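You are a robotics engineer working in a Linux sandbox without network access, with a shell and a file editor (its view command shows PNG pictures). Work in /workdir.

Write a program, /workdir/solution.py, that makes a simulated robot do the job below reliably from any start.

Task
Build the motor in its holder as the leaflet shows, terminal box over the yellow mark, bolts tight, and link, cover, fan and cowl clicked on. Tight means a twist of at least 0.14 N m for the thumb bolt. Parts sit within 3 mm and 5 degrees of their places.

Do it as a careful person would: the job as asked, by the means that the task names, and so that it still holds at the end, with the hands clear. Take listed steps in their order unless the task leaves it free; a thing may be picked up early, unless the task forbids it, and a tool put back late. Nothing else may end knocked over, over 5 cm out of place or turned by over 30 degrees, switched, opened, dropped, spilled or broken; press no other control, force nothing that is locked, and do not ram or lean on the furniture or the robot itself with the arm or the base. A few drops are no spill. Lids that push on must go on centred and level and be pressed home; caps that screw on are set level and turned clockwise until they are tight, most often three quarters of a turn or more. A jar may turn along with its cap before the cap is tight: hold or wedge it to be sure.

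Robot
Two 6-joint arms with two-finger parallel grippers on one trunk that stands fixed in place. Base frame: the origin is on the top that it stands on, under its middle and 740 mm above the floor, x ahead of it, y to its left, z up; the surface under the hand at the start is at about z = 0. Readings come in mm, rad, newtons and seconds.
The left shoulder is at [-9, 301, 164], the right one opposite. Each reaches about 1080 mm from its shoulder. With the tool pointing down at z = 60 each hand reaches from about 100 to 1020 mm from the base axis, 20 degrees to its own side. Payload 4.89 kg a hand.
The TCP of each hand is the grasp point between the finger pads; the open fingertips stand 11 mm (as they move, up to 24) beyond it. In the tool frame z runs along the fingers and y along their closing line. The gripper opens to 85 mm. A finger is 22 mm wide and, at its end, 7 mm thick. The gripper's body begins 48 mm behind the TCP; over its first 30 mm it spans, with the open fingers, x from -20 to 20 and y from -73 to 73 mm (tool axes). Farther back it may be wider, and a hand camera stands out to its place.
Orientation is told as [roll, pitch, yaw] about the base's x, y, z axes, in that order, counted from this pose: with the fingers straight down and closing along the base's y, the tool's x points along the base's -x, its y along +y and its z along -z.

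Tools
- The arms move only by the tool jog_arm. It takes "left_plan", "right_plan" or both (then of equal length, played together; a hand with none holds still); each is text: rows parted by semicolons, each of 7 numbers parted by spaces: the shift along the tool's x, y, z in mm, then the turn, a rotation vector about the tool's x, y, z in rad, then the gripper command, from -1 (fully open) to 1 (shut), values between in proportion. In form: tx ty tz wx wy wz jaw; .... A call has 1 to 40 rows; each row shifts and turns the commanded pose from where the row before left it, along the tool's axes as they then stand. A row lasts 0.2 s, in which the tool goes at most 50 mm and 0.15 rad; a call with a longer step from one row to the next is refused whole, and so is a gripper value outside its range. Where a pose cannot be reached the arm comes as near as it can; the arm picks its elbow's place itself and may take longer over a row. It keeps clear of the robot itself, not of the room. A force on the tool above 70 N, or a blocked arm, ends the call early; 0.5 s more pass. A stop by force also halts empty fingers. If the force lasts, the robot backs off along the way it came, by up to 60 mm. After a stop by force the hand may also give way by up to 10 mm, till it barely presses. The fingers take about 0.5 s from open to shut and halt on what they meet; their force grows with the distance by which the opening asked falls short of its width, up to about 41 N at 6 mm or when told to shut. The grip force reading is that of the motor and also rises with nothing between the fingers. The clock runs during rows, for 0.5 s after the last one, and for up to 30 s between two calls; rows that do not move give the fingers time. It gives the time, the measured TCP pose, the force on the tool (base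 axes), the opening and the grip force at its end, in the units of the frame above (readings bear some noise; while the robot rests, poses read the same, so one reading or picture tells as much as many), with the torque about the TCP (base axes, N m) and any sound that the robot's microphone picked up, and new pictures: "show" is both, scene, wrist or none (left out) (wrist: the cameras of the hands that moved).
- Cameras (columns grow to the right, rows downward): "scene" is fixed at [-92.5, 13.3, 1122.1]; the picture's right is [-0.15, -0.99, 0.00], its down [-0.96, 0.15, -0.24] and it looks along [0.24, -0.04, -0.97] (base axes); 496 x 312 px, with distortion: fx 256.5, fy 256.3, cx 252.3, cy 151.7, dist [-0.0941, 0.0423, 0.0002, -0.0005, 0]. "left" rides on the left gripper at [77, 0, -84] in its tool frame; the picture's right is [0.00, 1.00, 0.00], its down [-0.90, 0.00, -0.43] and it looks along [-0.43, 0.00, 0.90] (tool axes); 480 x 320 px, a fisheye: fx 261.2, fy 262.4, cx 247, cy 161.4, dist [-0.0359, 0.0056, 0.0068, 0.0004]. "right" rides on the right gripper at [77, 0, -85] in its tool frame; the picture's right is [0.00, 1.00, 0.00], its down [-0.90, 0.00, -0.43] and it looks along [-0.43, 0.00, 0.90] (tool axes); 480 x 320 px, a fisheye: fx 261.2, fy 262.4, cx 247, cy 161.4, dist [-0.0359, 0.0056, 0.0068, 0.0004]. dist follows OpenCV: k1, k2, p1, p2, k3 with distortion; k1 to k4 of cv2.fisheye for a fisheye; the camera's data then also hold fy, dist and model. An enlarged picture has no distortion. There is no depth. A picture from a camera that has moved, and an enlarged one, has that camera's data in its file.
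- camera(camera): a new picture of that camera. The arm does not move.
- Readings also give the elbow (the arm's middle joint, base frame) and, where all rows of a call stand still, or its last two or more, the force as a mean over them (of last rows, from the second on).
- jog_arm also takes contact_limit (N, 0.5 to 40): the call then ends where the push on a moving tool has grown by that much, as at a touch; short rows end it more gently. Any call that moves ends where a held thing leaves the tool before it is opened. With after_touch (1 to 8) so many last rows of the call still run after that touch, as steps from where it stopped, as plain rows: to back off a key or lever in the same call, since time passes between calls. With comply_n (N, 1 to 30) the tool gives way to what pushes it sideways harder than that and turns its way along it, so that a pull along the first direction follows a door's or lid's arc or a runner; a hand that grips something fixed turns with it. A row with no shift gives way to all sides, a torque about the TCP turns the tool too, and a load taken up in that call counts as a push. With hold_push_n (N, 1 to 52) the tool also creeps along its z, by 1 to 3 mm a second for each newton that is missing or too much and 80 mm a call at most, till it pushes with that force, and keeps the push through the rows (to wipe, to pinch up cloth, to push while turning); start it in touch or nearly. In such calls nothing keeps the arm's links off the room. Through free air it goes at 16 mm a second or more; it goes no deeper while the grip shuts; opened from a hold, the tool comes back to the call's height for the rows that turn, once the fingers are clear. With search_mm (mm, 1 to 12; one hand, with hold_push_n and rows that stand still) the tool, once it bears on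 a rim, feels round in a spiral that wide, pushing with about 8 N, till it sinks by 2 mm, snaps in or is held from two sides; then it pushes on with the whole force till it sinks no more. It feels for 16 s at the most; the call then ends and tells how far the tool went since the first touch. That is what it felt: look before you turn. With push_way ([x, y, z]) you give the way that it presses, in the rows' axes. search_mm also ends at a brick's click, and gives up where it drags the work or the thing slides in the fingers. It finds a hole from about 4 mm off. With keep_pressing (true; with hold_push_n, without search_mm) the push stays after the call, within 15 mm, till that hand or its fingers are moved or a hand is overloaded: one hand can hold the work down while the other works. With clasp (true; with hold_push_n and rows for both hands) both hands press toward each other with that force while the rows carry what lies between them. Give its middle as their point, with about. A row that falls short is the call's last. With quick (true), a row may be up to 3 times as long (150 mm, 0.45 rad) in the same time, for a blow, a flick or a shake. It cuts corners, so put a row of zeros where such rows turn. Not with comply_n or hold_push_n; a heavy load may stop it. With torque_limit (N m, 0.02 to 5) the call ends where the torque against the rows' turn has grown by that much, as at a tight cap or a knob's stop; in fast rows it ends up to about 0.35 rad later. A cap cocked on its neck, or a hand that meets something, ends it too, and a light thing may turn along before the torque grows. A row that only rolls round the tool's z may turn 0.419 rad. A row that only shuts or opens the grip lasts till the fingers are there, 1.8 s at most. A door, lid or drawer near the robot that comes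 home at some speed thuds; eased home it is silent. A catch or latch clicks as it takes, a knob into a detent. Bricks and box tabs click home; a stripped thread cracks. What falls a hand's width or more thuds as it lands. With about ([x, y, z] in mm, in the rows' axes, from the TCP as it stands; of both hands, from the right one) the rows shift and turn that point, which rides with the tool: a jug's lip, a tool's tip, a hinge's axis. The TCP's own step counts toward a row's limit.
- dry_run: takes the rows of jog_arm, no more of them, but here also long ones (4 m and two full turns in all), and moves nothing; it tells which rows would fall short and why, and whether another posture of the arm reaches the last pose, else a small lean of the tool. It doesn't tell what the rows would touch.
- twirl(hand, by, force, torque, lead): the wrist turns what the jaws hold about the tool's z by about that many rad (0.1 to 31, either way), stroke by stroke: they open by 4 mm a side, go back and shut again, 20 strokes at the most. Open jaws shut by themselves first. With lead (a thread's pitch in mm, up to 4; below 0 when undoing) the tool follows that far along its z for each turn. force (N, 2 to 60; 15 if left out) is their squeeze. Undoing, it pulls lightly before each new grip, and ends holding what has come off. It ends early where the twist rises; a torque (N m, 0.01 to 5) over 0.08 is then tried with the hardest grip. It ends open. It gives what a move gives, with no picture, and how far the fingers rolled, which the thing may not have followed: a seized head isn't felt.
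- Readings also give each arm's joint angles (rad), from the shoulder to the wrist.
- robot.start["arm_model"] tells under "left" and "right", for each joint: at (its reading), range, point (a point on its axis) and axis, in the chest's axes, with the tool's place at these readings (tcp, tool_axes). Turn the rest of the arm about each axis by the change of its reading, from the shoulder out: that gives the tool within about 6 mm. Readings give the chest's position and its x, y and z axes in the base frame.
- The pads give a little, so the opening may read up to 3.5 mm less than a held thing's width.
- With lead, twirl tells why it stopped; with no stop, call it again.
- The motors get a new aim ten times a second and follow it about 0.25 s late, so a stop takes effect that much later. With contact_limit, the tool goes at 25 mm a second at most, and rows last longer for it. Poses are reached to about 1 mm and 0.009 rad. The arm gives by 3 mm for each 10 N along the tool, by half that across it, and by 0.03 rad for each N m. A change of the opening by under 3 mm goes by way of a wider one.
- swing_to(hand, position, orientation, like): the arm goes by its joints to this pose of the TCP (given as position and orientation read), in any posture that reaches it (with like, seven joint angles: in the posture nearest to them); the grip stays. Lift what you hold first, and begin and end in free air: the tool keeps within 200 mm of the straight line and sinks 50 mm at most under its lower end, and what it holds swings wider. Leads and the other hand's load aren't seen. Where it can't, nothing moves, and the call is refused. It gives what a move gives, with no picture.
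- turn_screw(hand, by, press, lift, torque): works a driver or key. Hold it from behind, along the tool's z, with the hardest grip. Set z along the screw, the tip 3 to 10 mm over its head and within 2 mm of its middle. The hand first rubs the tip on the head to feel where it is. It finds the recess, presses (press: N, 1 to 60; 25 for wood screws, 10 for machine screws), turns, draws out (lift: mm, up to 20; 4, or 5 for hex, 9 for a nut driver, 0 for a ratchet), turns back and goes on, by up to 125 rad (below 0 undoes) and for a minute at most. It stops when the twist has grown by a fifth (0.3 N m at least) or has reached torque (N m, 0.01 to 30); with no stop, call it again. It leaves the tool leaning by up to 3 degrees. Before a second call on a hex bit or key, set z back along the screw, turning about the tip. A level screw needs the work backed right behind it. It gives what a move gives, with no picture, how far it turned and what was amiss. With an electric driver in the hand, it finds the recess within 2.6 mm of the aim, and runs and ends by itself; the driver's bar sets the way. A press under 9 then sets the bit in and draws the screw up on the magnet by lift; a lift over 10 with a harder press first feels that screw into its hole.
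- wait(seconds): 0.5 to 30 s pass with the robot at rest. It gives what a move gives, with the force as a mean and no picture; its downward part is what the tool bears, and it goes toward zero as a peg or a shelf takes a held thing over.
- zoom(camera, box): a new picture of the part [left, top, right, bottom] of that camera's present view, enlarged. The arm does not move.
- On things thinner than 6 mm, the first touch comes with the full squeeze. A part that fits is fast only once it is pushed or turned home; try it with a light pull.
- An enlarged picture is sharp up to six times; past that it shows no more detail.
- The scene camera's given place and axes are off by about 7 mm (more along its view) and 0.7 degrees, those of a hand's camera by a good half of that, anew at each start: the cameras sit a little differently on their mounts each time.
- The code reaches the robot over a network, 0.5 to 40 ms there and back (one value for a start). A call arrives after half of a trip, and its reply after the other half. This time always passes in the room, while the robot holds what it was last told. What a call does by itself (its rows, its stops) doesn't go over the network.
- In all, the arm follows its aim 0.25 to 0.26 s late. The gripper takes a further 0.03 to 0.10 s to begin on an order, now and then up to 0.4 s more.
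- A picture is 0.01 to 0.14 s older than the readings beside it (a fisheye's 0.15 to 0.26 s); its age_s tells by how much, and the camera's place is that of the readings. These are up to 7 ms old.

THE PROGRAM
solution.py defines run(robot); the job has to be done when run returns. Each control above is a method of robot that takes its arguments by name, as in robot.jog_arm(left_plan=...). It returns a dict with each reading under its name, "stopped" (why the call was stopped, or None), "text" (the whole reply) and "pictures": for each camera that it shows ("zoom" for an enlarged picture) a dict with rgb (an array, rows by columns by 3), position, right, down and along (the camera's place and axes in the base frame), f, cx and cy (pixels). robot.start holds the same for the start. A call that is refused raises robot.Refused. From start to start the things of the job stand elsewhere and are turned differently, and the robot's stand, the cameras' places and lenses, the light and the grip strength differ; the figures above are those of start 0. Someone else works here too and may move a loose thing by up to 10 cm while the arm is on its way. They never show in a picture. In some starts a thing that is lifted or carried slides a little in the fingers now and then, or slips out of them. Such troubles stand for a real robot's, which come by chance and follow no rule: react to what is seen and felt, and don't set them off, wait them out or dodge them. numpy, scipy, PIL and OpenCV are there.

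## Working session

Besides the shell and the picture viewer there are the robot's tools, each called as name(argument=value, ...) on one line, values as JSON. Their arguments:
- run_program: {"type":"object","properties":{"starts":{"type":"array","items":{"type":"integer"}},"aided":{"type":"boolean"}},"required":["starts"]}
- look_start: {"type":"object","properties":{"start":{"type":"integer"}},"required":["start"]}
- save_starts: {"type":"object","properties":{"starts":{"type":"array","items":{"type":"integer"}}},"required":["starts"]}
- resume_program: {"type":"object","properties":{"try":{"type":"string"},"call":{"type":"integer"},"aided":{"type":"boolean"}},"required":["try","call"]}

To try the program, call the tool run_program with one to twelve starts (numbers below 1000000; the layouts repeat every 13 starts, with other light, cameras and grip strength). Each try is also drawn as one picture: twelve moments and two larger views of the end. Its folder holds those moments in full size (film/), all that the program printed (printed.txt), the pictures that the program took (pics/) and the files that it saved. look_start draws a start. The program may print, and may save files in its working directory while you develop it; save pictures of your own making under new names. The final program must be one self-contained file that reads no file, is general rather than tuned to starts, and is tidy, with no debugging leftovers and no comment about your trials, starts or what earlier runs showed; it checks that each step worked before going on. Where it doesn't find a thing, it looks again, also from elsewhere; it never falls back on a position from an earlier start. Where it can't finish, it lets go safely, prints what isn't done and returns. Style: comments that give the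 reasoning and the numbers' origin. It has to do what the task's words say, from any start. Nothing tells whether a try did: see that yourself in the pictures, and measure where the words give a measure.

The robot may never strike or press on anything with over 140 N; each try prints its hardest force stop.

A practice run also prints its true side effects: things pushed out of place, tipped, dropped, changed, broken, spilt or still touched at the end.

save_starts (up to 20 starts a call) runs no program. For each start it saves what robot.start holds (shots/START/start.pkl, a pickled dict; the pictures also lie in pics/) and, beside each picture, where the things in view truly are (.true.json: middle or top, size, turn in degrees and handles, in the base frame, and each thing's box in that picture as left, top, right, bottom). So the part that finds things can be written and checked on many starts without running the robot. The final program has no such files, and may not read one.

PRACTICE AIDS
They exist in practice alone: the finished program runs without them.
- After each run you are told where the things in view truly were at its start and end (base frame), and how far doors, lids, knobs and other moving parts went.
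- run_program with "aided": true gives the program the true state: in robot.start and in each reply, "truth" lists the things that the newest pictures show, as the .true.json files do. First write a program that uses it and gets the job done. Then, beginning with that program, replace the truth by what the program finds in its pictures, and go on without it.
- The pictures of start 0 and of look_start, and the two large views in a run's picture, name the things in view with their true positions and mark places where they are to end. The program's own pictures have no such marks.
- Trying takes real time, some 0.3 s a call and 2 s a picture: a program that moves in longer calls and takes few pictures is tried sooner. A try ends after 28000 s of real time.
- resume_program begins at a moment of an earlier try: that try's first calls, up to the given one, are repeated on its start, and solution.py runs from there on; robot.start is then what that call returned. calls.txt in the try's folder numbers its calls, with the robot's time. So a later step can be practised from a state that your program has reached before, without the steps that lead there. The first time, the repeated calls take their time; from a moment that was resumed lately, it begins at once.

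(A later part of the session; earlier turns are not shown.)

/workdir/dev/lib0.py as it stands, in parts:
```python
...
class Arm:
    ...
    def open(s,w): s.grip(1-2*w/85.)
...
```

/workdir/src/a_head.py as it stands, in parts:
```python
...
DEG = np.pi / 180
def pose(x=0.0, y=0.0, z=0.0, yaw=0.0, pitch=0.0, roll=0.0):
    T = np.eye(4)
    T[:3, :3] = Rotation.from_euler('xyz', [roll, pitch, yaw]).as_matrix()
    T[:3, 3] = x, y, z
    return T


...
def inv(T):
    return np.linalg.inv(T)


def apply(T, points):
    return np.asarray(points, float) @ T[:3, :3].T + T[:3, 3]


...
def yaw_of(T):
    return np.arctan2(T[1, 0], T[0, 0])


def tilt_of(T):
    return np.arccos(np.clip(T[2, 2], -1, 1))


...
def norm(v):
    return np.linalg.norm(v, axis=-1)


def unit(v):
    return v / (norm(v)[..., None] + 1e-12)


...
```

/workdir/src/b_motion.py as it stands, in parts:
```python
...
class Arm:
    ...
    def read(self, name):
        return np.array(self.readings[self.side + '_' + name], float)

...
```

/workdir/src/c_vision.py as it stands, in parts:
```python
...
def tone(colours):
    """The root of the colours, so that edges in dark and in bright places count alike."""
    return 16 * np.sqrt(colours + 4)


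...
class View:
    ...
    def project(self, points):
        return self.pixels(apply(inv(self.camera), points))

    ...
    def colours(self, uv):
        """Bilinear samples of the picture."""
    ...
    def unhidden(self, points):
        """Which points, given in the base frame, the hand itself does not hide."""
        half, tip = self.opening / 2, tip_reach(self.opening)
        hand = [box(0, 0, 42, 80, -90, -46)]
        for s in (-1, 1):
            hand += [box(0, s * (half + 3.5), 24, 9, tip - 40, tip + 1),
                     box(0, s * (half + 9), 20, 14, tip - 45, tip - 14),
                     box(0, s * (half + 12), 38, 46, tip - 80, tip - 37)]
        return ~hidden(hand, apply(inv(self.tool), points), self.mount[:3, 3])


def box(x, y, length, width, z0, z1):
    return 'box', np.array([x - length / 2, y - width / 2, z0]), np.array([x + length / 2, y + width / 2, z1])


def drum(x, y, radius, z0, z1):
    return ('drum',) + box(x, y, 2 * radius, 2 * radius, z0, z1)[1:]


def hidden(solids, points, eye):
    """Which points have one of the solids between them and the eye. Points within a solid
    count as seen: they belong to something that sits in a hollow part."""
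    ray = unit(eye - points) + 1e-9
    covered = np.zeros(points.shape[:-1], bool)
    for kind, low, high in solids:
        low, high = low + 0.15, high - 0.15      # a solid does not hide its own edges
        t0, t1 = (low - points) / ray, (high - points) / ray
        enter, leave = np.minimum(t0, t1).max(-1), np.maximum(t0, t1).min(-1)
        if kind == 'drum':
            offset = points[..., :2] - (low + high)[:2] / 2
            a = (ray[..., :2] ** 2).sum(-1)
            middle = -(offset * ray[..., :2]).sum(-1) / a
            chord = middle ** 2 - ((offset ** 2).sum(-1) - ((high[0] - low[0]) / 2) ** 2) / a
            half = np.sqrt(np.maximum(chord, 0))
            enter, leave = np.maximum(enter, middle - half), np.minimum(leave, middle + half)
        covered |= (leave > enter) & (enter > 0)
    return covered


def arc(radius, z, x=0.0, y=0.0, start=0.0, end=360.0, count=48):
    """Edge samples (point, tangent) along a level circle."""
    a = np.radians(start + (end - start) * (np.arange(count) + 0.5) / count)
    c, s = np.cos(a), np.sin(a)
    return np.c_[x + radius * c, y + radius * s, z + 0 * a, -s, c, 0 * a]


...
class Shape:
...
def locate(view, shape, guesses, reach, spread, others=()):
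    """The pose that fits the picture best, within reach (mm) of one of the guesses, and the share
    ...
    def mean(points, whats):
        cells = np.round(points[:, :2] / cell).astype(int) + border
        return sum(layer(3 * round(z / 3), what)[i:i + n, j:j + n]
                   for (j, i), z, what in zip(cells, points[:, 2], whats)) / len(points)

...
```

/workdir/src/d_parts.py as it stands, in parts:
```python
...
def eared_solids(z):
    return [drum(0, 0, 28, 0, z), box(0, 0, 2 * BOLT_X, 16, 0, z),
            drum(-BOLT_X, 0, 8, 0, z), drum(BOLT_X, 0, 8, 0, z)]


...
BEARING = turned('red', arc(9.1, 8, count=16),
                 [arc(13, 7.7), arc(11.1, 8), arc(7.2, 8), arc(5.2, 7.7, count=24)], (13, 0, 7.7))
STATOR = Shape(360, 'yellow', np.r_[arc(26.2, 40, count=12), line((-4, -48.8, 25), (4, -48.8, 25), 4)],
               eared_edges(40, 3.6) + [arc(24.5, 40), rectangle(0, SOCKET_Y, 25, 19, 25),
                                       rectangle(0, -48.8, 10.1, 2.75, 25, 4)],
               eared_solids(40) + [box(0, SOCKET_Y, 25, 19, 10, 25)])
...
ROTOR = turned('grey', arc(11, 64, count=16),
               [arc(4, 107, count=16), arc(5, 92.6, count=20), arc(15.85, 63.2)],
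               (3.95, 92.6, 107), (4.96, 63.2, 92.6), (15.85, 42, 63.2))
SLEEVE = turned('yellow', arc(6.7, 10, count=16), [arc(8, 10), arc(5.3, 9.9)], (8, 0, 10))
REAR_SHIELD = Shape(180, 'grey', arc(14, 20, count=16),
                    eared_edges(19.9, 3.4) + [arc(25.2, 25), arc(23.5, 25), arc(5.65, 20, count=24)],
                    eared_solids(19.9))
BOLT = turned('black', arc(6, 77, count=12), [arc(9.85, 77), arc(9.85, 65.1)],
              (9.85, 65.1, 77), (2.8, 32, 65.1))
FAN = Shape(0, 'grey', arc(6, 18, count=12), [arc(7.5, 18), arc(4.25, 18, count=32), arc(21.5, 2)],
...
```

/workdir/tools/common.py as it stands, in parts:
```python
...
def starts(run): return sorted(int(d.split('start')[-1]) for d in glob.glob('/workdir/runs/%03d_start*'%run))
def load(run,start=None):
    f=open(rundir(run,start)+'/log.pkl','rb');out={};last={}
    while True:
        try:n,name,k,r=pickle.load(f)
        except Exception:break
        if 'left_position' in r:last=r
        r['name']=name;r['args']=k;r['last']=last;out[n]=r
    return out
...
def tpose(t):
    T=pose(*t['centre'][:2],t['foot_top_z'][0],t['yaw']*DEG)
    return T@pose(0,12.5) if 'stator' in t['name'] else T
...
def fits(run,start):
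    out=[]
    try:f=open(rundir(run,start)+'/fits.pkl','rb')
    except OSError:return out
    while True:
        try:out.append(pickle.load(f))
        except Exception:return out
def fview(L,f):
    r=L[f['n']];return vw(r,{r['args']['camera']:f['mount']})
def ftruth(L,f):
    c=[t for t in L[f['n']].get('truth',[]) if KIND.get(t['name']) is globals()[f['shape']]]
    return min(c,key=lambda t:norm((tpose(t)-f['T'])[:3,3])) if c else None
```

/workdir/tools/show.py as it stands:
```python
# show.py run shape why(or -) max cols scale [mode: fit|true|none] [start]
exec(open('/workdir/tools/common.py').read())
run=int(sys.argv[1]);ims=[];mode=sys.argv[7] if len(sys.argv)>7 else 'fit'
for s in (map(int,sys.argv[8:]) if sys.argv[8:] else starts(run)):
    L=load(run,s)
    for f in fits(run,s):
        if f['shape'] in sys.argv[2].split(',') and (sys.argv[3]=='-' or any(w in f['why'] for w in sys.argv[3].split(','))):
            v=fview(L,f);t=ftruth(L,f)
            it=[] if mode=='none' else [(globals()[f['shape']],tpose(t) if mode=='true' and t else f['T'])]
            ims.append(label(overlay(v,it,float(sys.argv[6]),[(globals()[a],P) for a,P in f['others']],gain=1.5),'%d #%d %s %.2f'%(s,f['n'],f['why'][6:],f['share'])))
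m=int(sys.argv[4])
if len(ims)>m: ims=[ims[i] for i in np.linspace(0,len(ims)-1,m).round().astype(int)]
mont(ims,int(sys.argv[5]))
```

View /workdir/tmp/a.png

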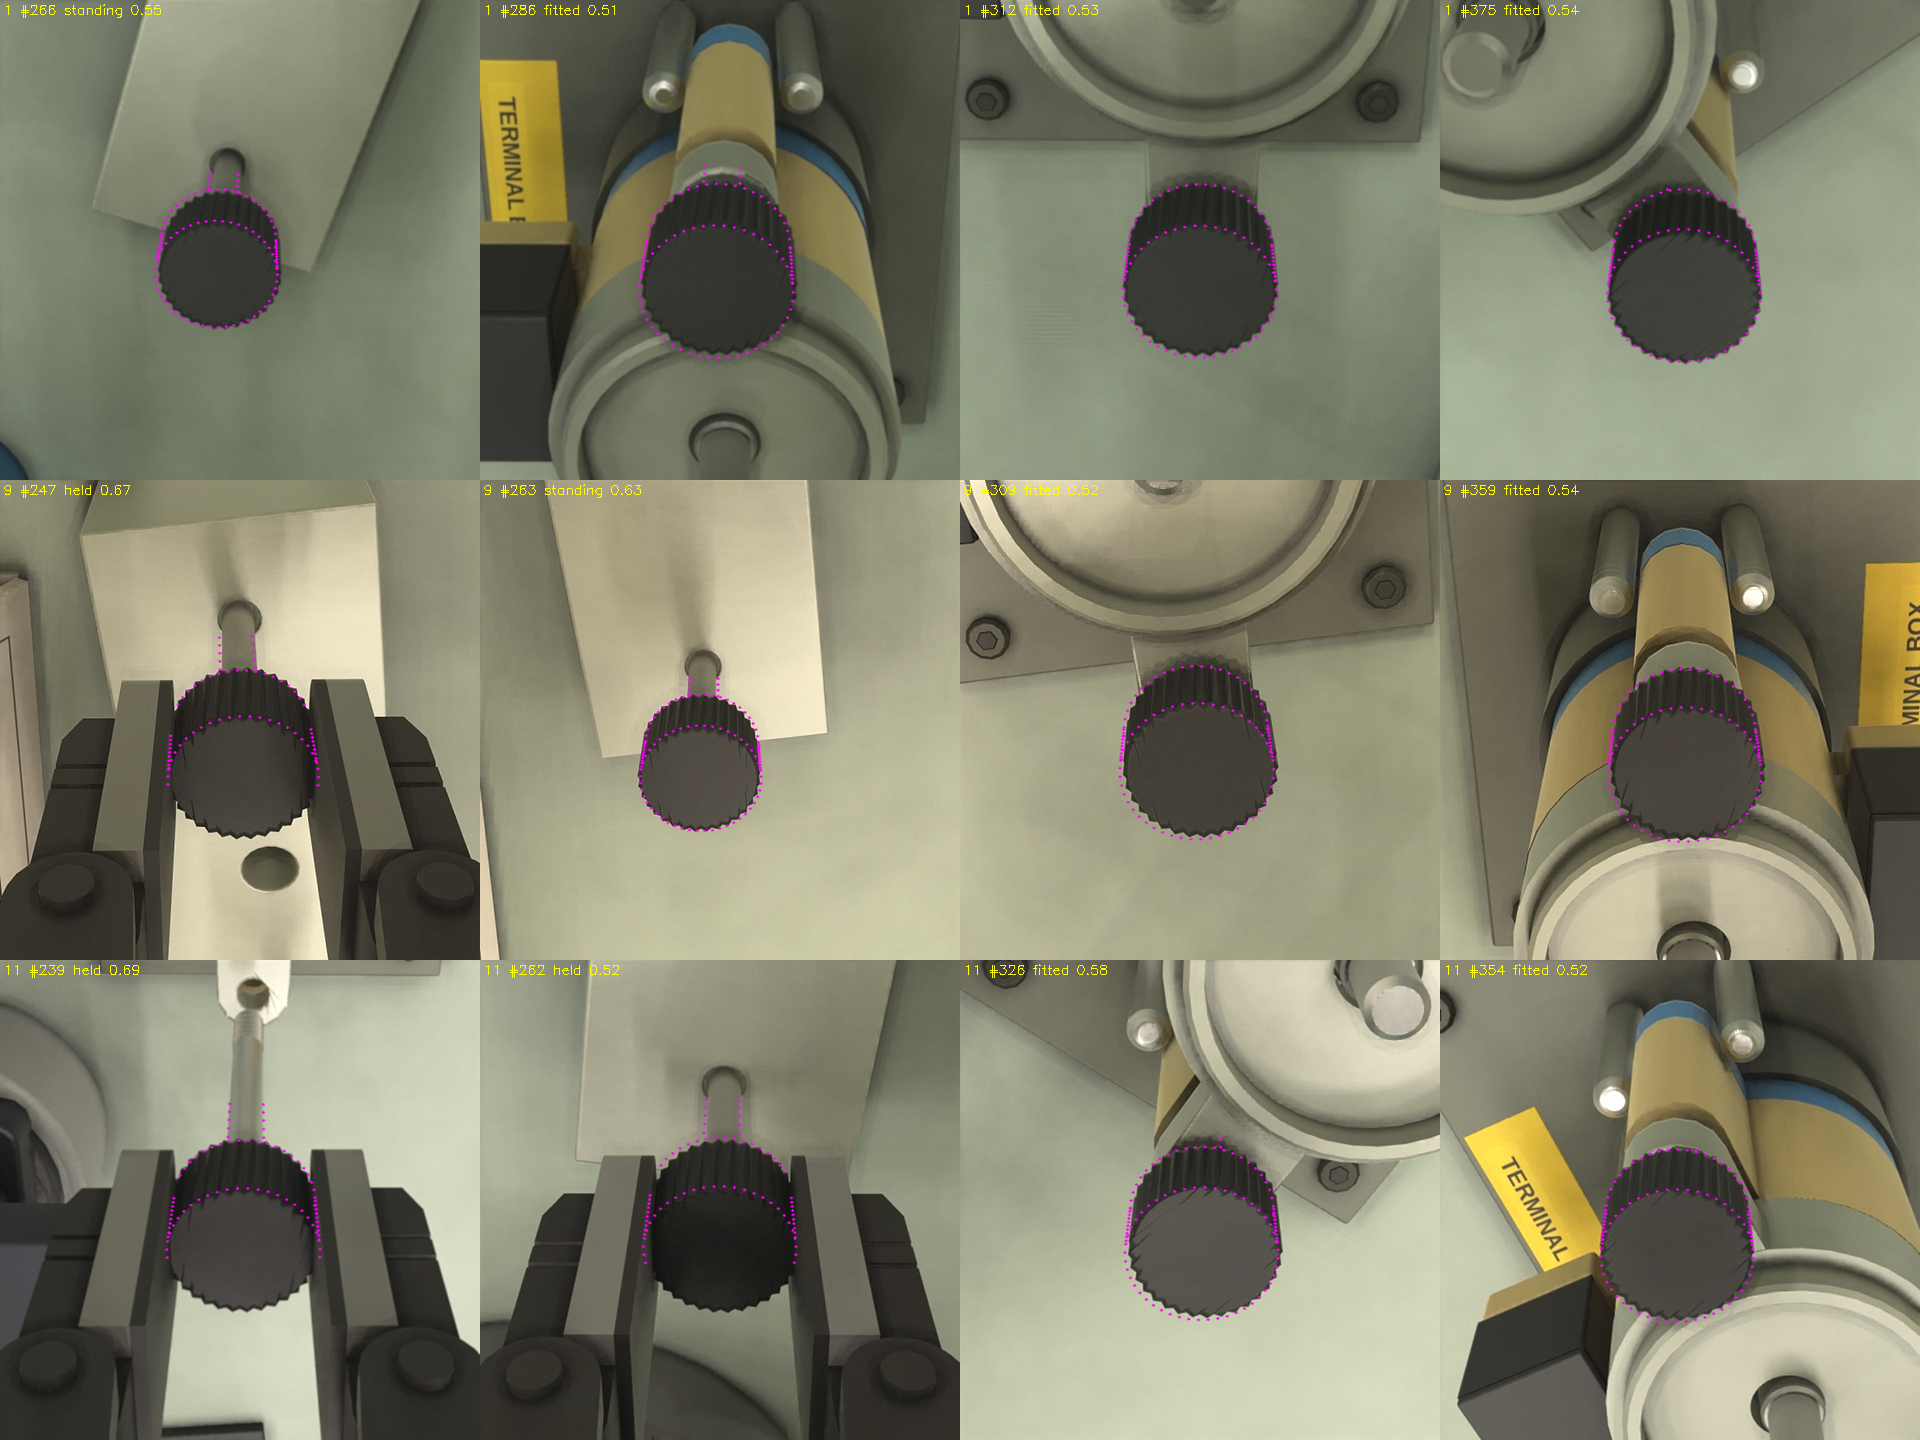

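```bash
cd /workdir; cat > tools/slides.py <<'E'
exec(open('/workdir/tools/common.py').read())
run=int(sys.argv[1])
for s in starts(run):
    L=load(run,s);ref=None;o=[]
    for f in fits(run,s):
        if f['why']=='sight_standing':ref=None
        if f['why']=='sight_held':
            t=ftruth(L,f);v=fview(L,f)
            if not t:continue
            h=apply(inv(v.tool),t['centre']);e=inv(v.tool)@f['T']
            if ref is None:ref=h,e
            else:o.append('%s %s tilt %d seen %s'%(f['part'],(h-ref[0]).round(1),t['tilt'],(e-ref[1])[:3,3].round(1)))
    print(s,'; '.join(o))
E
python tools/slides.py 22; python tools/show.py 22 SLEEVE,LINK,ROTOR,REAR_SHIELD - 16 4 1 true 9
```

```text
1 drive shield [ 0.4 -0.6 -0.3] tilt 1 seen [ 0.2 -0.  -0.2]; first bearing [ 0.5  0.3 -0.6] tilt 2 seen [-0.1 -0.   0.1]; stator [ 0.8 -0.3  0.5] tilt 0 seen [-0.1 -0.   0.1]; link [-0.   0.2 -0.6] tilt 0 seen [ 2.1  0.1 -0.4]; cover [ 0.6 -0.5  0.8] tilt 0 seen [-0.   0.3 -0.5]; cover [ 0.1 -0.1  0.1] tilt 0 seen [0.  0.4 0.1]; rotor [-0.3  0.7 -0.6] tilt 0 seen [-0.1 -0.  -2.1]; sleeve [ 0.2  0.3 -0.5] tilt 1 seen [ 1.3  0.4 -3.4]; second bearing [-0.1  0.3 -0.1] tilt 1 seen [ 0.2 -0.1 -0.3]; rear shield [0.1 0.4 0.5] tilt 0 seen [ 0.4 -0.  -0.3]; first bolt [-0.  -0.7 -0.5] tilt 0 seen [-0.8  0.1  0.7]; second bolt [ 0.1 -0.3  1.5] tilt 0 seen [-0.3  0.2  2.4]; fan [-0.1 -0.1 -0.3] tilt 0 seen [-0.2 -0.1  0.3]; cowl [-0.6 -0.5 -0.2] tilt 0 seen [-0.   0.  -0.1]
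3 drive shield [-0.3 -0.2  0.2] tilt 0 seen [ 0.  0. -0.]; first bearing [-0.7 -0.  -0.3] tilt 2 seen [-0.1 -0.   0.1]; stator [-0.3  0.2 -0.1] tilt 0 seen [ 0.  -0.1 -0. ]
9 drive shield [ 0.  -0.7  0. ] tilt 0 seen [ 0.1 -0.1 -0.1]; first bearing [-0.2  0.5 -0.7] tilt 2 seen [-1.4  0.3  1.8]; stator [-0.4  0.4  0.2] tilt 0 seen [ 0.1  0.  -0.1]; link [-0.1 -0.  -0.6] tilt 0 seen [-0.2 -0.2  0.4]; cover [-0.4 -0.3  0.8] tilt 0 seen [-0.4 -0.   0.2]; rotor [ 0.1  0.6 -0.6] tilt 0 seen [ 0.2  0.  -0.4]; sleeve [ 0.2 -0.4 -0.1] tilt 0 seen [ 1.1 -0.7 -0.5]; second bearing [-0.   0.2  0.2] tilt 1 seen [ 1.1  0.2 -1.3]; rear shield [-0.6 -0.1  0.5] tilt 0 seen [-0.2  0.   0.2]; first bolt [ 0.5  0.6 -0.8] tilt 1 seen [-0.2 -0.1 -0.6]; second bolt [-0.1 -0.1 -0.7] tilt 0 seen [ 0.2 -0.   0.5]; fan [ 0.7 -0.6  0.4] tilt 0 seen [-0.3 -0.   0.9]; cowl [-0.1 -0.8  0.3] tilt 0 seen [ 0.1 -0.1 -0. ]
11 drive shield [-0.3  0.2 -0.2] tilt 0 seen [-0.1 -0.1  0. ]; first bearing [-0.2 -0.6  0.2] tilt 0 seen [-0.3  0.   0.3]; stator [ 0.4 -0.1  0.6] tilt 0 seen [0. 0. 0.]; link [-0.3 -0.7 -0.2] tilt 0 seen [-0.1  0.8  0.2]; cover [-0.2 -0.1  0.2] tilt 0 seen [-1.   0.2  2. ]; rotor [-0.6 -0.1  0.2] tilt 0 seen [ 2.1 -0.7 -1.7]; sleeve [-0.5  0.1  0.1] tilt 0 seen [ 0.  -0.   0.3]; second bearing [ 0.2  0.2 -0. ] tilt 2 seen [-0.2  0.1  0.1]; rear shield [-0.1  0.5  0.3] tilt 0 seen [-0.3 -0.1  0.2]; first bolt [ 0.2  0.1 -0.3] tilt 0 seen [ 0.1 -0.1 -0.2]; second bolt [-0.3  0.2 -0.9] tilt 0 seen [ 0.2  0.6 -0.2]; fan [-0.5 -0.8  0.1] tilt 0 seen [-0.2  0.   0.2]; cowl [-0.2 -0.1  0.9] tilt 0 seen [-0.1  0.   0.1]
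```

View /workdir/tmp/a.png

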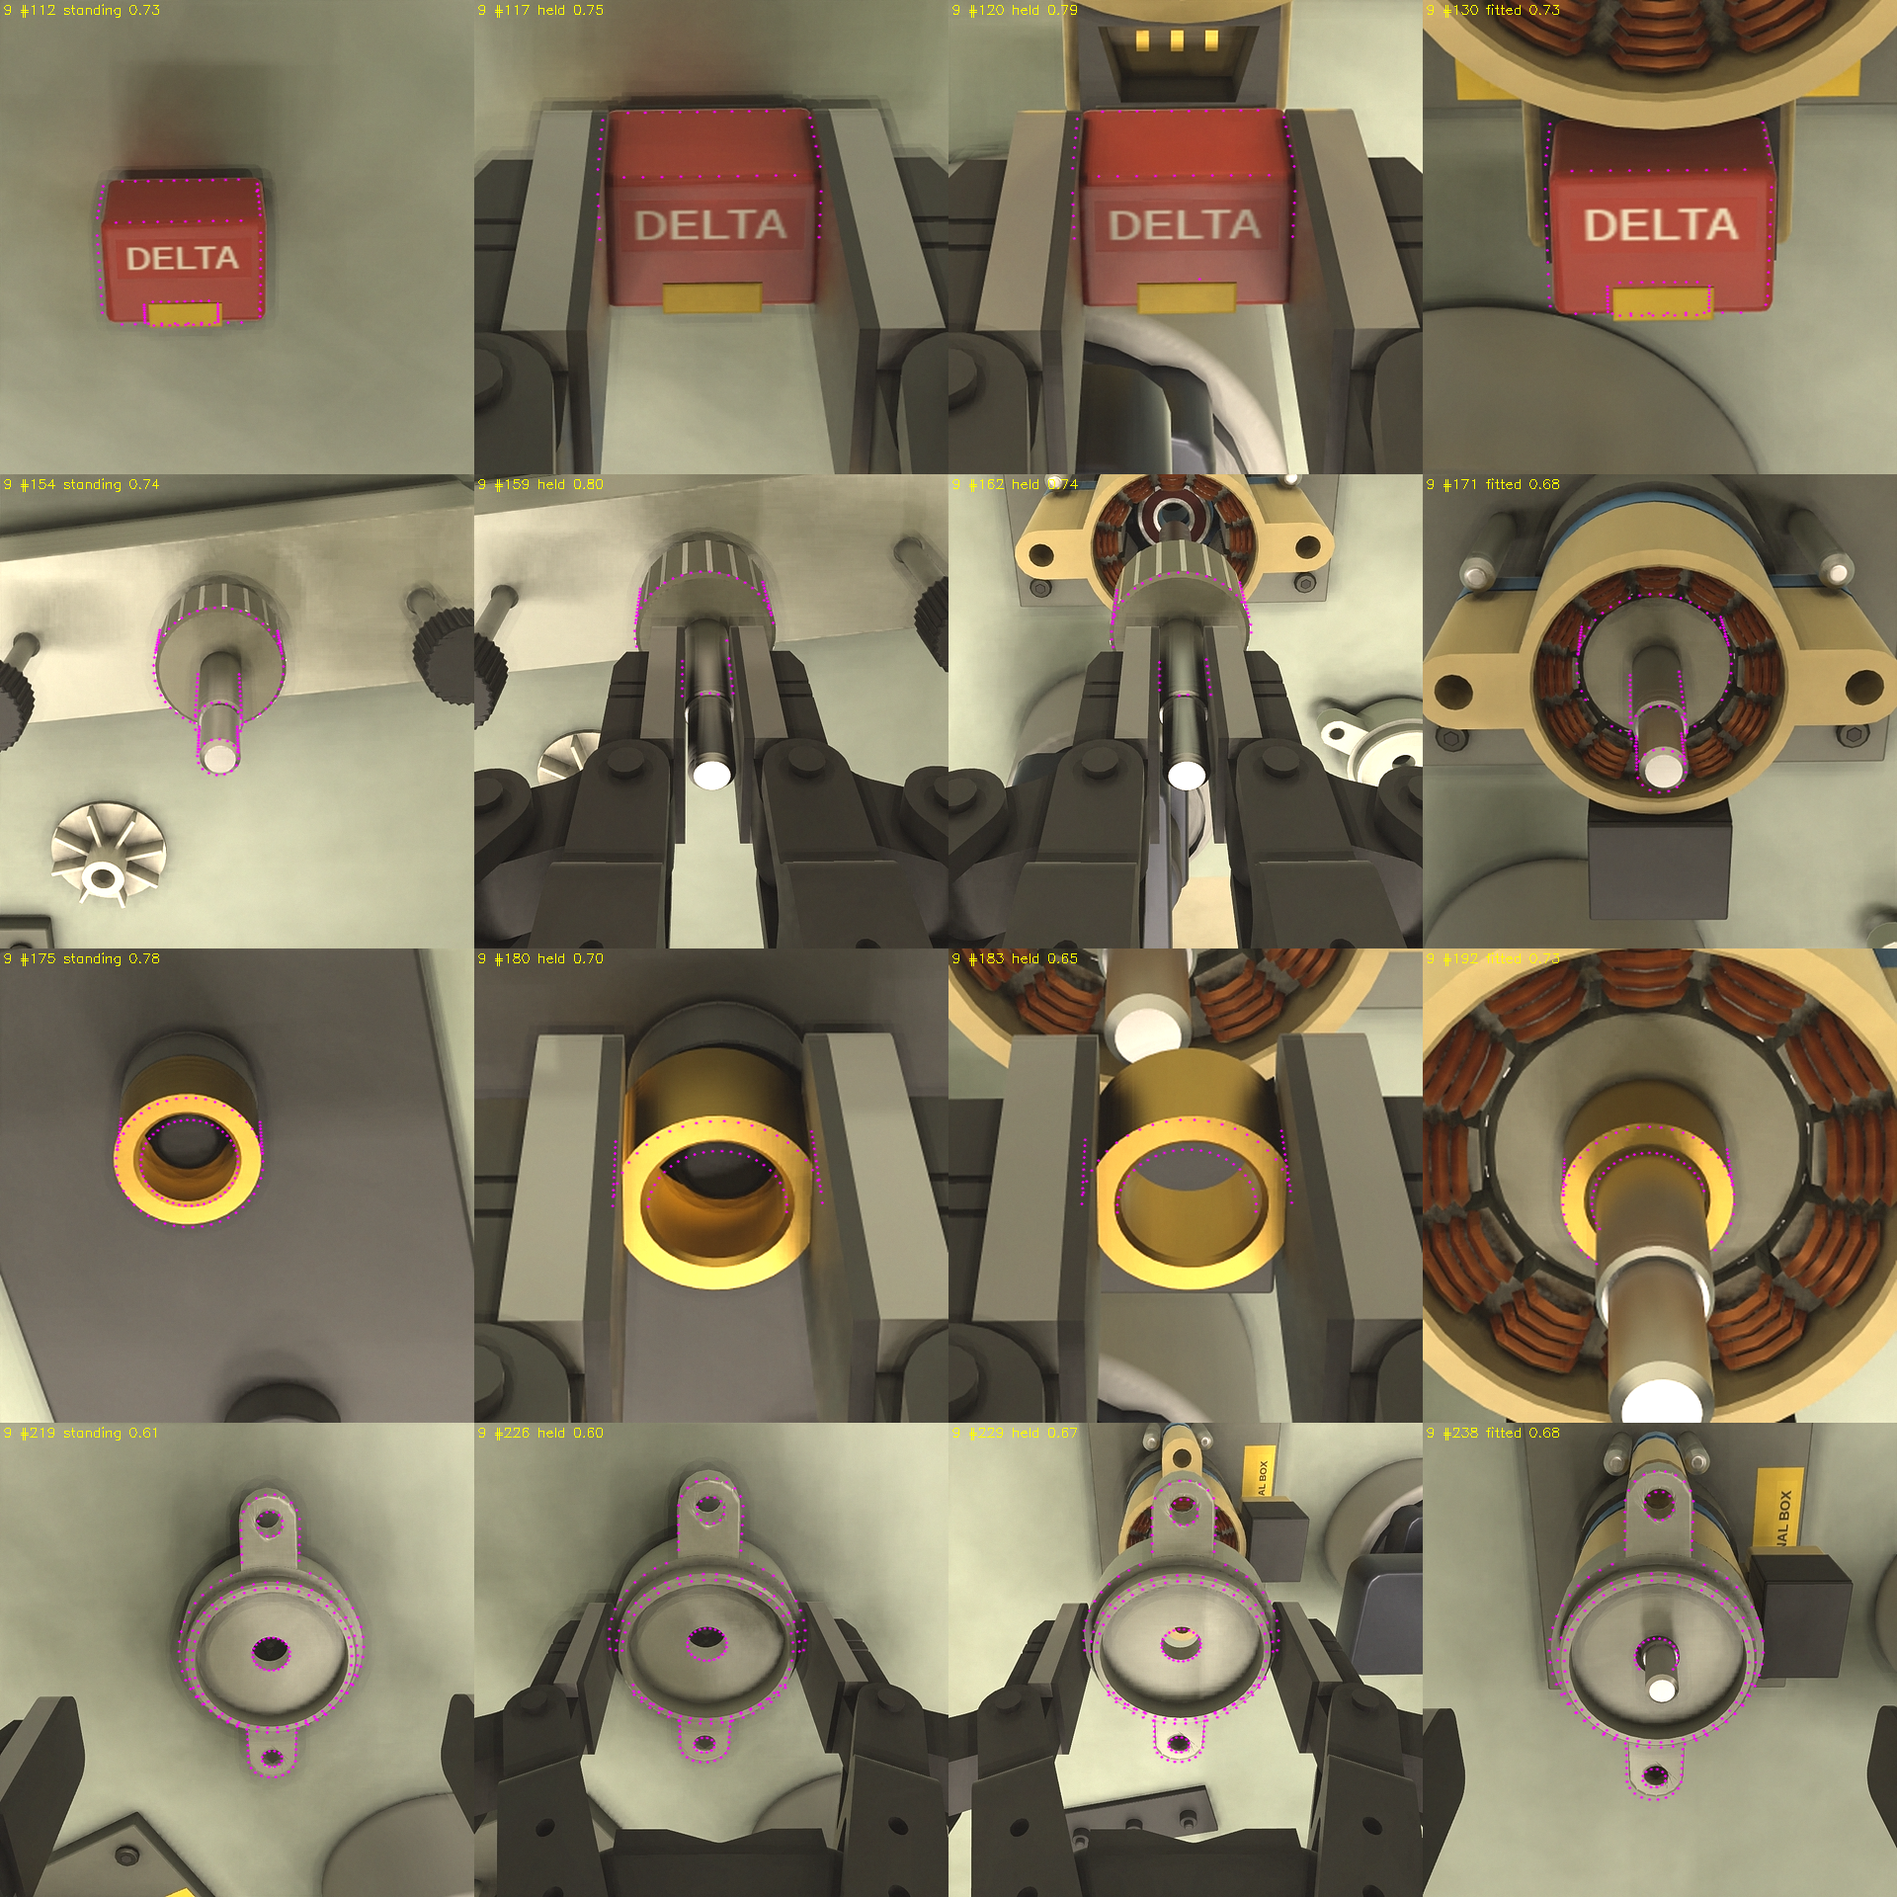

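```bash
cd /workdir; python - <<'E'
s=open('src/c_vision.py').read()
s=s.replace("""            hand += [box(0, s * (half + 3.5), 24, 9, tip - 40, tip + 1),
                     box(0, s * (half + 9), 20, 14, tip - 45, tip - 14),
                     box(0, s * (half + 12), 38, 46, tip - 80, tip - 37)]""","""            hand += [box(0, s * (half + 3.5), 24, 9, tip - 40, tip + 1),
                     box(0, s * (half + 9), 20, 14, tip - 45, tip - 14),
                     box(0, s * (half + 17), 38, 36, tip - 80, tip - 37)]""")
old=s[s.index("def hidden("):s.index("def arc(")]
new='''def hidden(solids, points, eye):
    """Which points have one of the solids between them and the eye. Drums count as open at the
    top for what sits inside them."""
    ray = unit(eye - points) + 1e-9
    covered = np.zeros(len(points), bool)
    for kind, low, high in solids:
        low, high = low + 0.15, high - 0.15      # a solid does not hide its own edges
        t0, t1 = (low - points) / ray, (high - points) / ray
        enter, leave = np.minimum(t0, t1).max(1), np.maximum(t0, t1).min(1)
        if kind == 'drum':
            offset, level = (points - (low + high) / 2)[:, :2], (ray[:, :2] ** 2).sum(1)
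            middle = -(offset * ray[:, :2]).sum(1) / level
            chord = middle ** 2 - ((offset ** 2).sum(1) - ((high - low)[0] / 2) ** 2) / level
            half = np.sqrt(np.maximum(chord, 0))
            enter, leave = np.maximum(enter, middle - half), np.minimum(leave, middle + half)
            leave[(enter < 0) & (leave == t1[:, 2])] = 0
        covered |= leave > np.maximum(enter, 0)
    return covered


'''
s=s.replace(old,new)
open('src/c_vision.py','w').write(s)
E
cat > tmp/rz.py <<'E'
exec(open('/workdir/tools/common.py').read())
D=collections.defaultdict(list)
for s in (1,9,11):
    L=load(22,s)
    for f in fits(22,s):
        if f['shape'] in sys.argv[1:] and f['share']>.35 and (f['why']=='sight_standing' or f['why']=='sight_fitted' and f['shape']!='BOLT' and f['shape']!='ROTOR'):
            v=fview(L,f);t=ftruth(L,f);sh=globals()[f['shape']]
            T,q=locate(v,sh,[tpose(t)],2,[2,2,0,0,0,.05*bool(sh.period)]);D[f['shape']].append((v,T))
ims=[]
for k,lst in D.items():
    sh=globals()[k];R=np.arange(1,min(sh.radius,29)+2,.1);Z=np.arange(max(-2,sh.height-70),sh.height+5,.25);A=np.zeros((len(Z),len(R)));a=np.arange(48)*np.pi/24
    for v,T in lst:
        for i,z in enumerate(Z):
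            P=lambda r:v.project(apply(T,np.stack(np.broadcast_arrays(r[:,None]*np.cos(a),r[:,None]*np.sin(a),z),-1)))
            u=P(R);n=unit(P(R+.1)-u);g=norm(tone(v.colours(u+n*.6))-tone(v.colours(u-n*.6)));A[i]+=(g*g/(g*g+40)).mean(1)/len(lst)
    pk=np.argwhere(A==cv2.dilate(A,np.ones((7,7))));pk=sorted(map(tuple,pk),key=lambda p:-A[p])[:9]
    print(k,[(round(float(R[j]),1),float(Z[i]),round(float(A[i,j]),2)) for i,j in pk])
E
python tmp/rz.py REAR_SHIELD ROTOR SLEEVE BOLT FAN BEARING COWL
```

```text
BEARING [(11.1, 8.0, 0.89), (13.0, 7.25, 0.89), (7.2, 8.0, 0.87), (5.4, 7.25, 0.74), (12.4, 5.75, 0.54), (11.7, 9.75, 0.52), (3.3, 5.0, 0.52), (4.7, 3.25, 0.51), (6.4, 9.75, 0.5)]
ROTOR [(4.0, 107.25, 0.73), (3.0, 108.0, 0.67), (1.0, 101.0, 0.62), (15.9, 63.0, 0.56), (4.4, 91.75, 0.52), (4.0, 92.25, 0.51), (4.6, 93.75, 0.48), (14.9, 64.0, 0.47), (5.2, 64.5, 0.45)]
SLEEVE [(8.0, 10.0, 0.85), (5.9, 10.0, 0.73), (5.4, 9.25, 0.7), (8.0, 0.0, 0.41), (3.2, 5.0, 0.38), (6.7, 12.25, 0.38), (6.7, 7.0, 0.35), (4.7, 3.25, 0.32), (4.1, 4.5, 0.32)]
REAR_SHIELD [(22.3, 26.0, 0.86), (5.7, 20.25, 0.76), (4.5, 16.75, 0.7), (25.1, 25.0, 0.65), (24.4, 23.0, 0.6), (22.6, 18.0, 0.6), (1.0, 10.75, 0.57), (1.9, 12.0, 0.56), (20.6, 21.5, 0.55)]
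BOLT [(9.5, 77.25, 0.7), (3.9, 30.0, 0.68), (10.0, 66.0, 0.55), (1.0, 22.5, 0.54), (2.9, 32.5, 0.46), (5.1, 33.75, 0.44), (4.7, 35.5, 0.42), (3.0, 39.0, 0.4), (1.0, 19.0, 0.4)]
FAN [(4.3, 18.0, 0.97), (7.5, 18.0, 0.86), (21.5, 2.0, 0.81), (3.2, 15.75, 0.64), (22.2, 4.5, 0.52), (7.6, 9.25, 0.44), (1.5, 22.75, 0.42), (1.2, 12.0, 0.41), (5.7, 21.25, 0.4)]
COWL [(27.9, 25.0, 0.75), (21.7, 25.0, 0.7), (9.0, 25.0, 0.7), (2.0, 5.0, 0.41), (27.8, -0.75, 0.4), (28.1, 0.5, 0.39), (1.0, 6.75, 0.37), (29.9, 22.25, 0.3), (5.6, -1.75, 0.3)]
```

```bash
cd /workdir; python - <<'E'
s=open('src/d_parts.py').read()
s=s.replace("""               [arc(4, 107, count=16), arc(5, 92.6, count=20), arc(15.85, 63.2)],
               (3.95, 92.6, 107), (4.96, 63.2, 92.6), (15.85, 42, 63.2))""","""               [arc(3, 108, count=20), arc(4, 107, count=16), arc(5, 92.6, count=16), arc(15.9, 63)],
               (3.95, 92.6, 107), (4.96, 63, 92.6), (15.9, 42, 63), (4.96, 0, 42))""")
s=s.replace("[arc(8, 10), arc(5.3, 9.9)]","[arc(8, 10), arc(5.9, 10), arc(8, 0, count=24)]")
s=s.replace("[arc(25.2, 25), arc(23.5, 25), arc(5.65, 20, count=24)],\n                    eared_solids(19.9))","[arc(25.1, 25), arc(22.3, 25.8), arc(5.7, 20.2, count=24)],\n                    eared_solids(19.9) + [drum(0, 0, 25, 20, 25)])")
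s=s.replace("""[arc(9.85, 77), arc(9.85, 65.1)],
              (9.85, 65.1, 77), (2.8, 32, 65.1))""","""[arc(9.6, 77), arc(9.75, 65.1)],
              (9.85, 65.1, 77), (2.5, 0, 65.1))""")
s=s.replace("[arc(13, 7.7), arc(11.1, 8), arc(7.2, 8), arc(5.2, 7.7, count=24)], (13, 0, 7.7))","[arc(13, 7.4), arc(11.1, 8), arc(7.2, 8), arc(5.35, 7.4, count=24)], (13, 0, 7.4))")
open('src/d_parts.py','w').write(s)
E
cat > tools/refit.py <<'E'
exec(open('/workdir/tools/common.py').read())
from multiprocessing import Pool
run=int(sys.argv[1]);only=sys.argv[2].split(',') if sys.argv[2:] else None
def one(s):
    L=load(run,s);out=[];ref=None
    for f in fits(run,s):
        if not f['part'] or only and f['shape'] not in only:continue
        v=fview(L,f);sh=globals()[f['shape']]
        T,q=locate(v,sh,f['guesses'],f['reach'],f['spread'],[(globals()[a],P) for a,P in f['others']])
        t=ftruth(L,f)
        if not t:continue
        e=apply(T,[0,-12.5*(sh is STATOR),t['size'][2]/2])-t['centre']
        e[:2]=apply(pose(yaw=-yaw_of(v.tool)),e)[:2]
        out.append((f['shape'],f['why'],'%d:%2d(%.1f,%.1f,%.1f|%.0f/%d)'%(s,q*100,*e,tilt_of(T)/DEG,t['tilt'])))
    return out
if __name__=='__main__':
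    rows=collections.defaultdict(list)
    with Pool(2) as p:
        for out in p.map(one,starts(run)):
            for a,b,c in out:rows[a,b].append(c)
    for k in sorted(rows):print(k[0][:6],k[1][6:10],' '.join(rows[k]))
E
export OMP_NUM_THREADS=1 OPENBLAS_NUM_THREADS=1; timeout 500 python tools/refit.py 22 BOLT,LINK,ROTOR,SLEEVE,REAR_SHIELD,COVER,BEARING,FAN
```

```text
BEARIN fitt 1:88(0.6,0.3,0.4|0/0) 1:88(0.2,0.4,0.4|0/0) 3:91(0.6,0.0,0.3|0/0) 9:95(-0.4,0.2,-0.2|10/10) 9:89(0.5,-0.5,-0.0|0/0) 11:86(-0.0,-0.2,0.1|0/0) 11:89(-0.1,0.1,0.3|0/0)
BEARIN held 1:91(0.9,-0.1,0.9|2/2) 1:88(0.3,0.3,0.2|2/2) 1:91(0.1,0.2,0.8|1/1) 1:85(0.3,0.4,0.8|2/1) 3:95(-0.1,0.1,-0.0|2/2) 3:90(0.7,0.0,-0.2|2/2) 9:94(-0.0,-0.4,0.5|2/2) 9:94(0.2,0.2,-0.3|2/2) 9:95(0.3,-0.2,0.5|1/1) 9:90(0.3,0.0,0.7|1/1) 11:90(0.0,0.2,0.3|0/0) 11:91(0.2,-0.5,0.5|0/0) 11:90(0.1,0.0,0.7|2/2) 11:87(-0.2,0.2,0.6|2/2)
BEARIN stan 1:89(-0.3,-0.0,0.0|0/0) 1:92(0.6,0.3,0.0|0/0) 3:94(0.2,-0.5,-0.0|0/0) 9:93(0.3,0.6,0.0|0/0) 9:91(0.7,-0.4,-0.0|0/0) 11:91(0.2,0.2,0.0|0/0) 11:91(-0.1,-0.4,0.0|0/0)
BOLT fitt 1:58(1.6,-0.7,0.2|2/0) 1:58(0.9,-0.1,0.7|0/0) 1:63(0.7,-0.5,0.8|0/0) 1:60(0.7,0.0,0.4|0/0) 1:63(0.3,0.2,1.2|1/0) 1:55(1.2,-0.1,0.2|1/0) 1:67(1.0,0.5,-0.2|1/0) 9:59(2.4,0.2,0.9|2/0) 9:61(2.0,0.2,0.6|2/0) 9:58(0.7,-0.8,1.3|1/0) 9:63(1.1,0.4,0.9|1/0) 9:64(1.2,0.6,1.6|1/0) 9:66(1.6,-0.4,0.7|2/0) 9:60(1.9,0.1,0.6|1/0) 11:70(1.0,-0.4,-0.2|1/0) 11:57(1.2,0.2,0.1|1/0) 11:63(1.2,0.0,0.8|2/0) 11:71(0.8,-0.3,0.7|1/0) 11:59(1.6,-0.1,1.5|1/0) 11:59(1.1,-0.7,0.2|1/0) 11:57(1.5,0.0,0.8|1/0)
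BOLT held 1:55(0.3,0.3,-0.6|1/0) 1:56(0.1,-0.4,-1.2|1/0) 1:58(0.4,-0.3,0.3|1/0) 1:49(-0.3,-0.2,-0.8|1/0) 9:63(1.6,-0.1,0.4|2/1) 9:65(1.2,0.4,-0.5|3/1) 9:64(0.6,0.6,-0.6|2/0) 9:60(0.8,0.5,-1.6|2/0) 11:61(0.3,-0.3,-0.9|2/0) 11:62(-0.4,0.3,-1.3|1/0) 11:55(-1.2,-0.2,-0.9|0/0) 11:56(-0.8,-0.3,-1.8|0/0)
BOLT stan 1:71(-0.5,-0.5,0.5|0/0) 1:64(0.0,-0.9,0.5|0/0) 9:65(0.4,0.2,0.5|0/0) 9:70(-0.2,0.3,0.5|0/0) 11:77(-0.1,0.2,0.5|0/0) 11:69(-1.1,0.4,0.5|0/0)
COVER fitt 1:78(0.6,-0.0,-0.3|1/0) 9:97(0.2,-0.4,0.1|2/0) 11:80(-0.2,0.1,-0.0|1/0)
COVER held 1:85(0.7,0.3,0.0|2/0) 1:84(0.0,-0.2,0.7|3/0) 1:65(0.4,0.2,0.2|2/0) 9:81(-0.1,-0.4,-0.8|1/0) 9:91(0.8,-0.5,0.7|2/0) 11:89(0.2,-0.2,-0.2|2/0) 11:76(0.2,-0.9,-0.1|2/0)
COVER stan 1:71(0.9,-0.3,-0.5|0/0) 9:77(-0.4,-0.5,-0.5|0/0) 11:80(-0.3,-0.0,-0.5|0/0)
FAN fitt 1:86(0.4,-0.5,0.2|0/0) 9:93(0.3,0.0,-0.0|0/0) 11:89(-0.5,-0.2,0.1|0/0)
FAN held 1:75(-0.1,-0.1,0.1|0/0) 1:69(0.5,0.1,0.2|0/0) 1:77(0.4,0.0,-0.3|1/0) 9:78(0.8,0.0,-0.1|1/0) 9:75(-0.1,-0.5,0.0|0/0) 11:89(0.0,0.2,-0.0|0/0) 11:83(0.3,-0.6,-0.2|0/0)
FAN stan 1:89(0.6,-0.5,0.0|0/0) 1:87(0.3,0.3,0.0|0/0) 9:94(0.4,-0.1,0.0|0/0) 11:91(0.1,-0.4,0.0|0/0)
LINK fitt 1:73(0.3,-0.0,-0.1|1/0) 9:72(-0.5,-0.5,0.5|0/0) 11:83(-0.2,0.1,-0.0|1/0)
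LINK held 1:80(0.2,-0.1,-0.1|1/0) 1:86(0.5,0.2,-0.2|0/0) 9:60(1.7,-0.2,2.2|5/0) 9:73(1.8,-0.2,1.4|5/0) 11:85(-0.4,0.3,-0.3|1/0) 11:78(0.0,-0.4,-0.1|0/0)
LINK stan 1:75(0.6,-0.1,0.0|0/0) 9:72(-0.4,-0.7,0.0|0/0) 11:76(-0.2,0.0,0.0|0/0)
REAR_S fitt 1:71(0.4,0.1,-0.7|0/0) 9:77(0.6,-0.3,-0.9|0/0) 11:77(1.2,0.0,-0.6|1/0)
REAR_S held 1:60(0.4,-0.0,-0.8|0/1) 1:62(-0.1,-0.2,-1.3|0/0) 1:73(-0.1,0.2,-0.6|0/0) 9:67(-0.2,0.1,-1.4|0/0) 9:79(1.0,0.0,-0.0|0/0) 11:71(0.3,-0.5,-0.7|0/0) 11:83(0.4,0.0,-0.4|0/0)
REAR_S stan 1:69(0.8,-0.0,-0.5|0/0) 1:63(0.3,-0.7,-0.5|0/0) 9:79(0.2,0.2,-0.5|0/0) 11:74(0.1,0.3,-0.5|0/0)
ROTOR fitt 1:69(-1.5,-0.0,-0.3|2/0) 9:87(-1.1,-0.6,0.9|2/0) 11:66(2.6,-0.6,2.2|1/0)
ROTOR held 1:65(-0.2,-0.4,-0.3|1/0) 1:79(0.2,0.4,-0.6|0/0) 9:87(0.1,-0.3,0.3|0/0) 9:86(0.0,0.4,-0.4|0/0) 11:69(-0.8,0.5,-1.0|1/0) 11:72(-0.0,0.2,-0.3|1/0)
ROTOR stan 1:54(-0.5,0.6,-0.0|0/0) 9:80(0.1,-0.4,0.0|0/0) 11:61(-0.2,-0.0,0.0|0/0)
SLEEVE fitt 1:90(-0.2,-0.5,0.0|0/0) 9:94(0.7,0.2,0.5|0/0) 11:93(0.6,0.2,0.2|0/0)
SLEEVE held 1:71(0.2,-0.3,0.7|1/1) 1:69(-0.2,0.0,-0.1|1/1) 9:95(0.3,-0.0,-0.3|0/0) 9:98(0.0,-0.4,-0.5|0/0) 11:74(-0.3,0.3,-0.2|0/0) 11:89(-0.3,0.4,-0.6|0/0)
SLEEVE stan 1:70(0.5,-0.2,-0.0|0/0) 9:85(0.4,0.2,0.0|0/0) 11:76(-0.1,0.5,0.0|0/0)
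```

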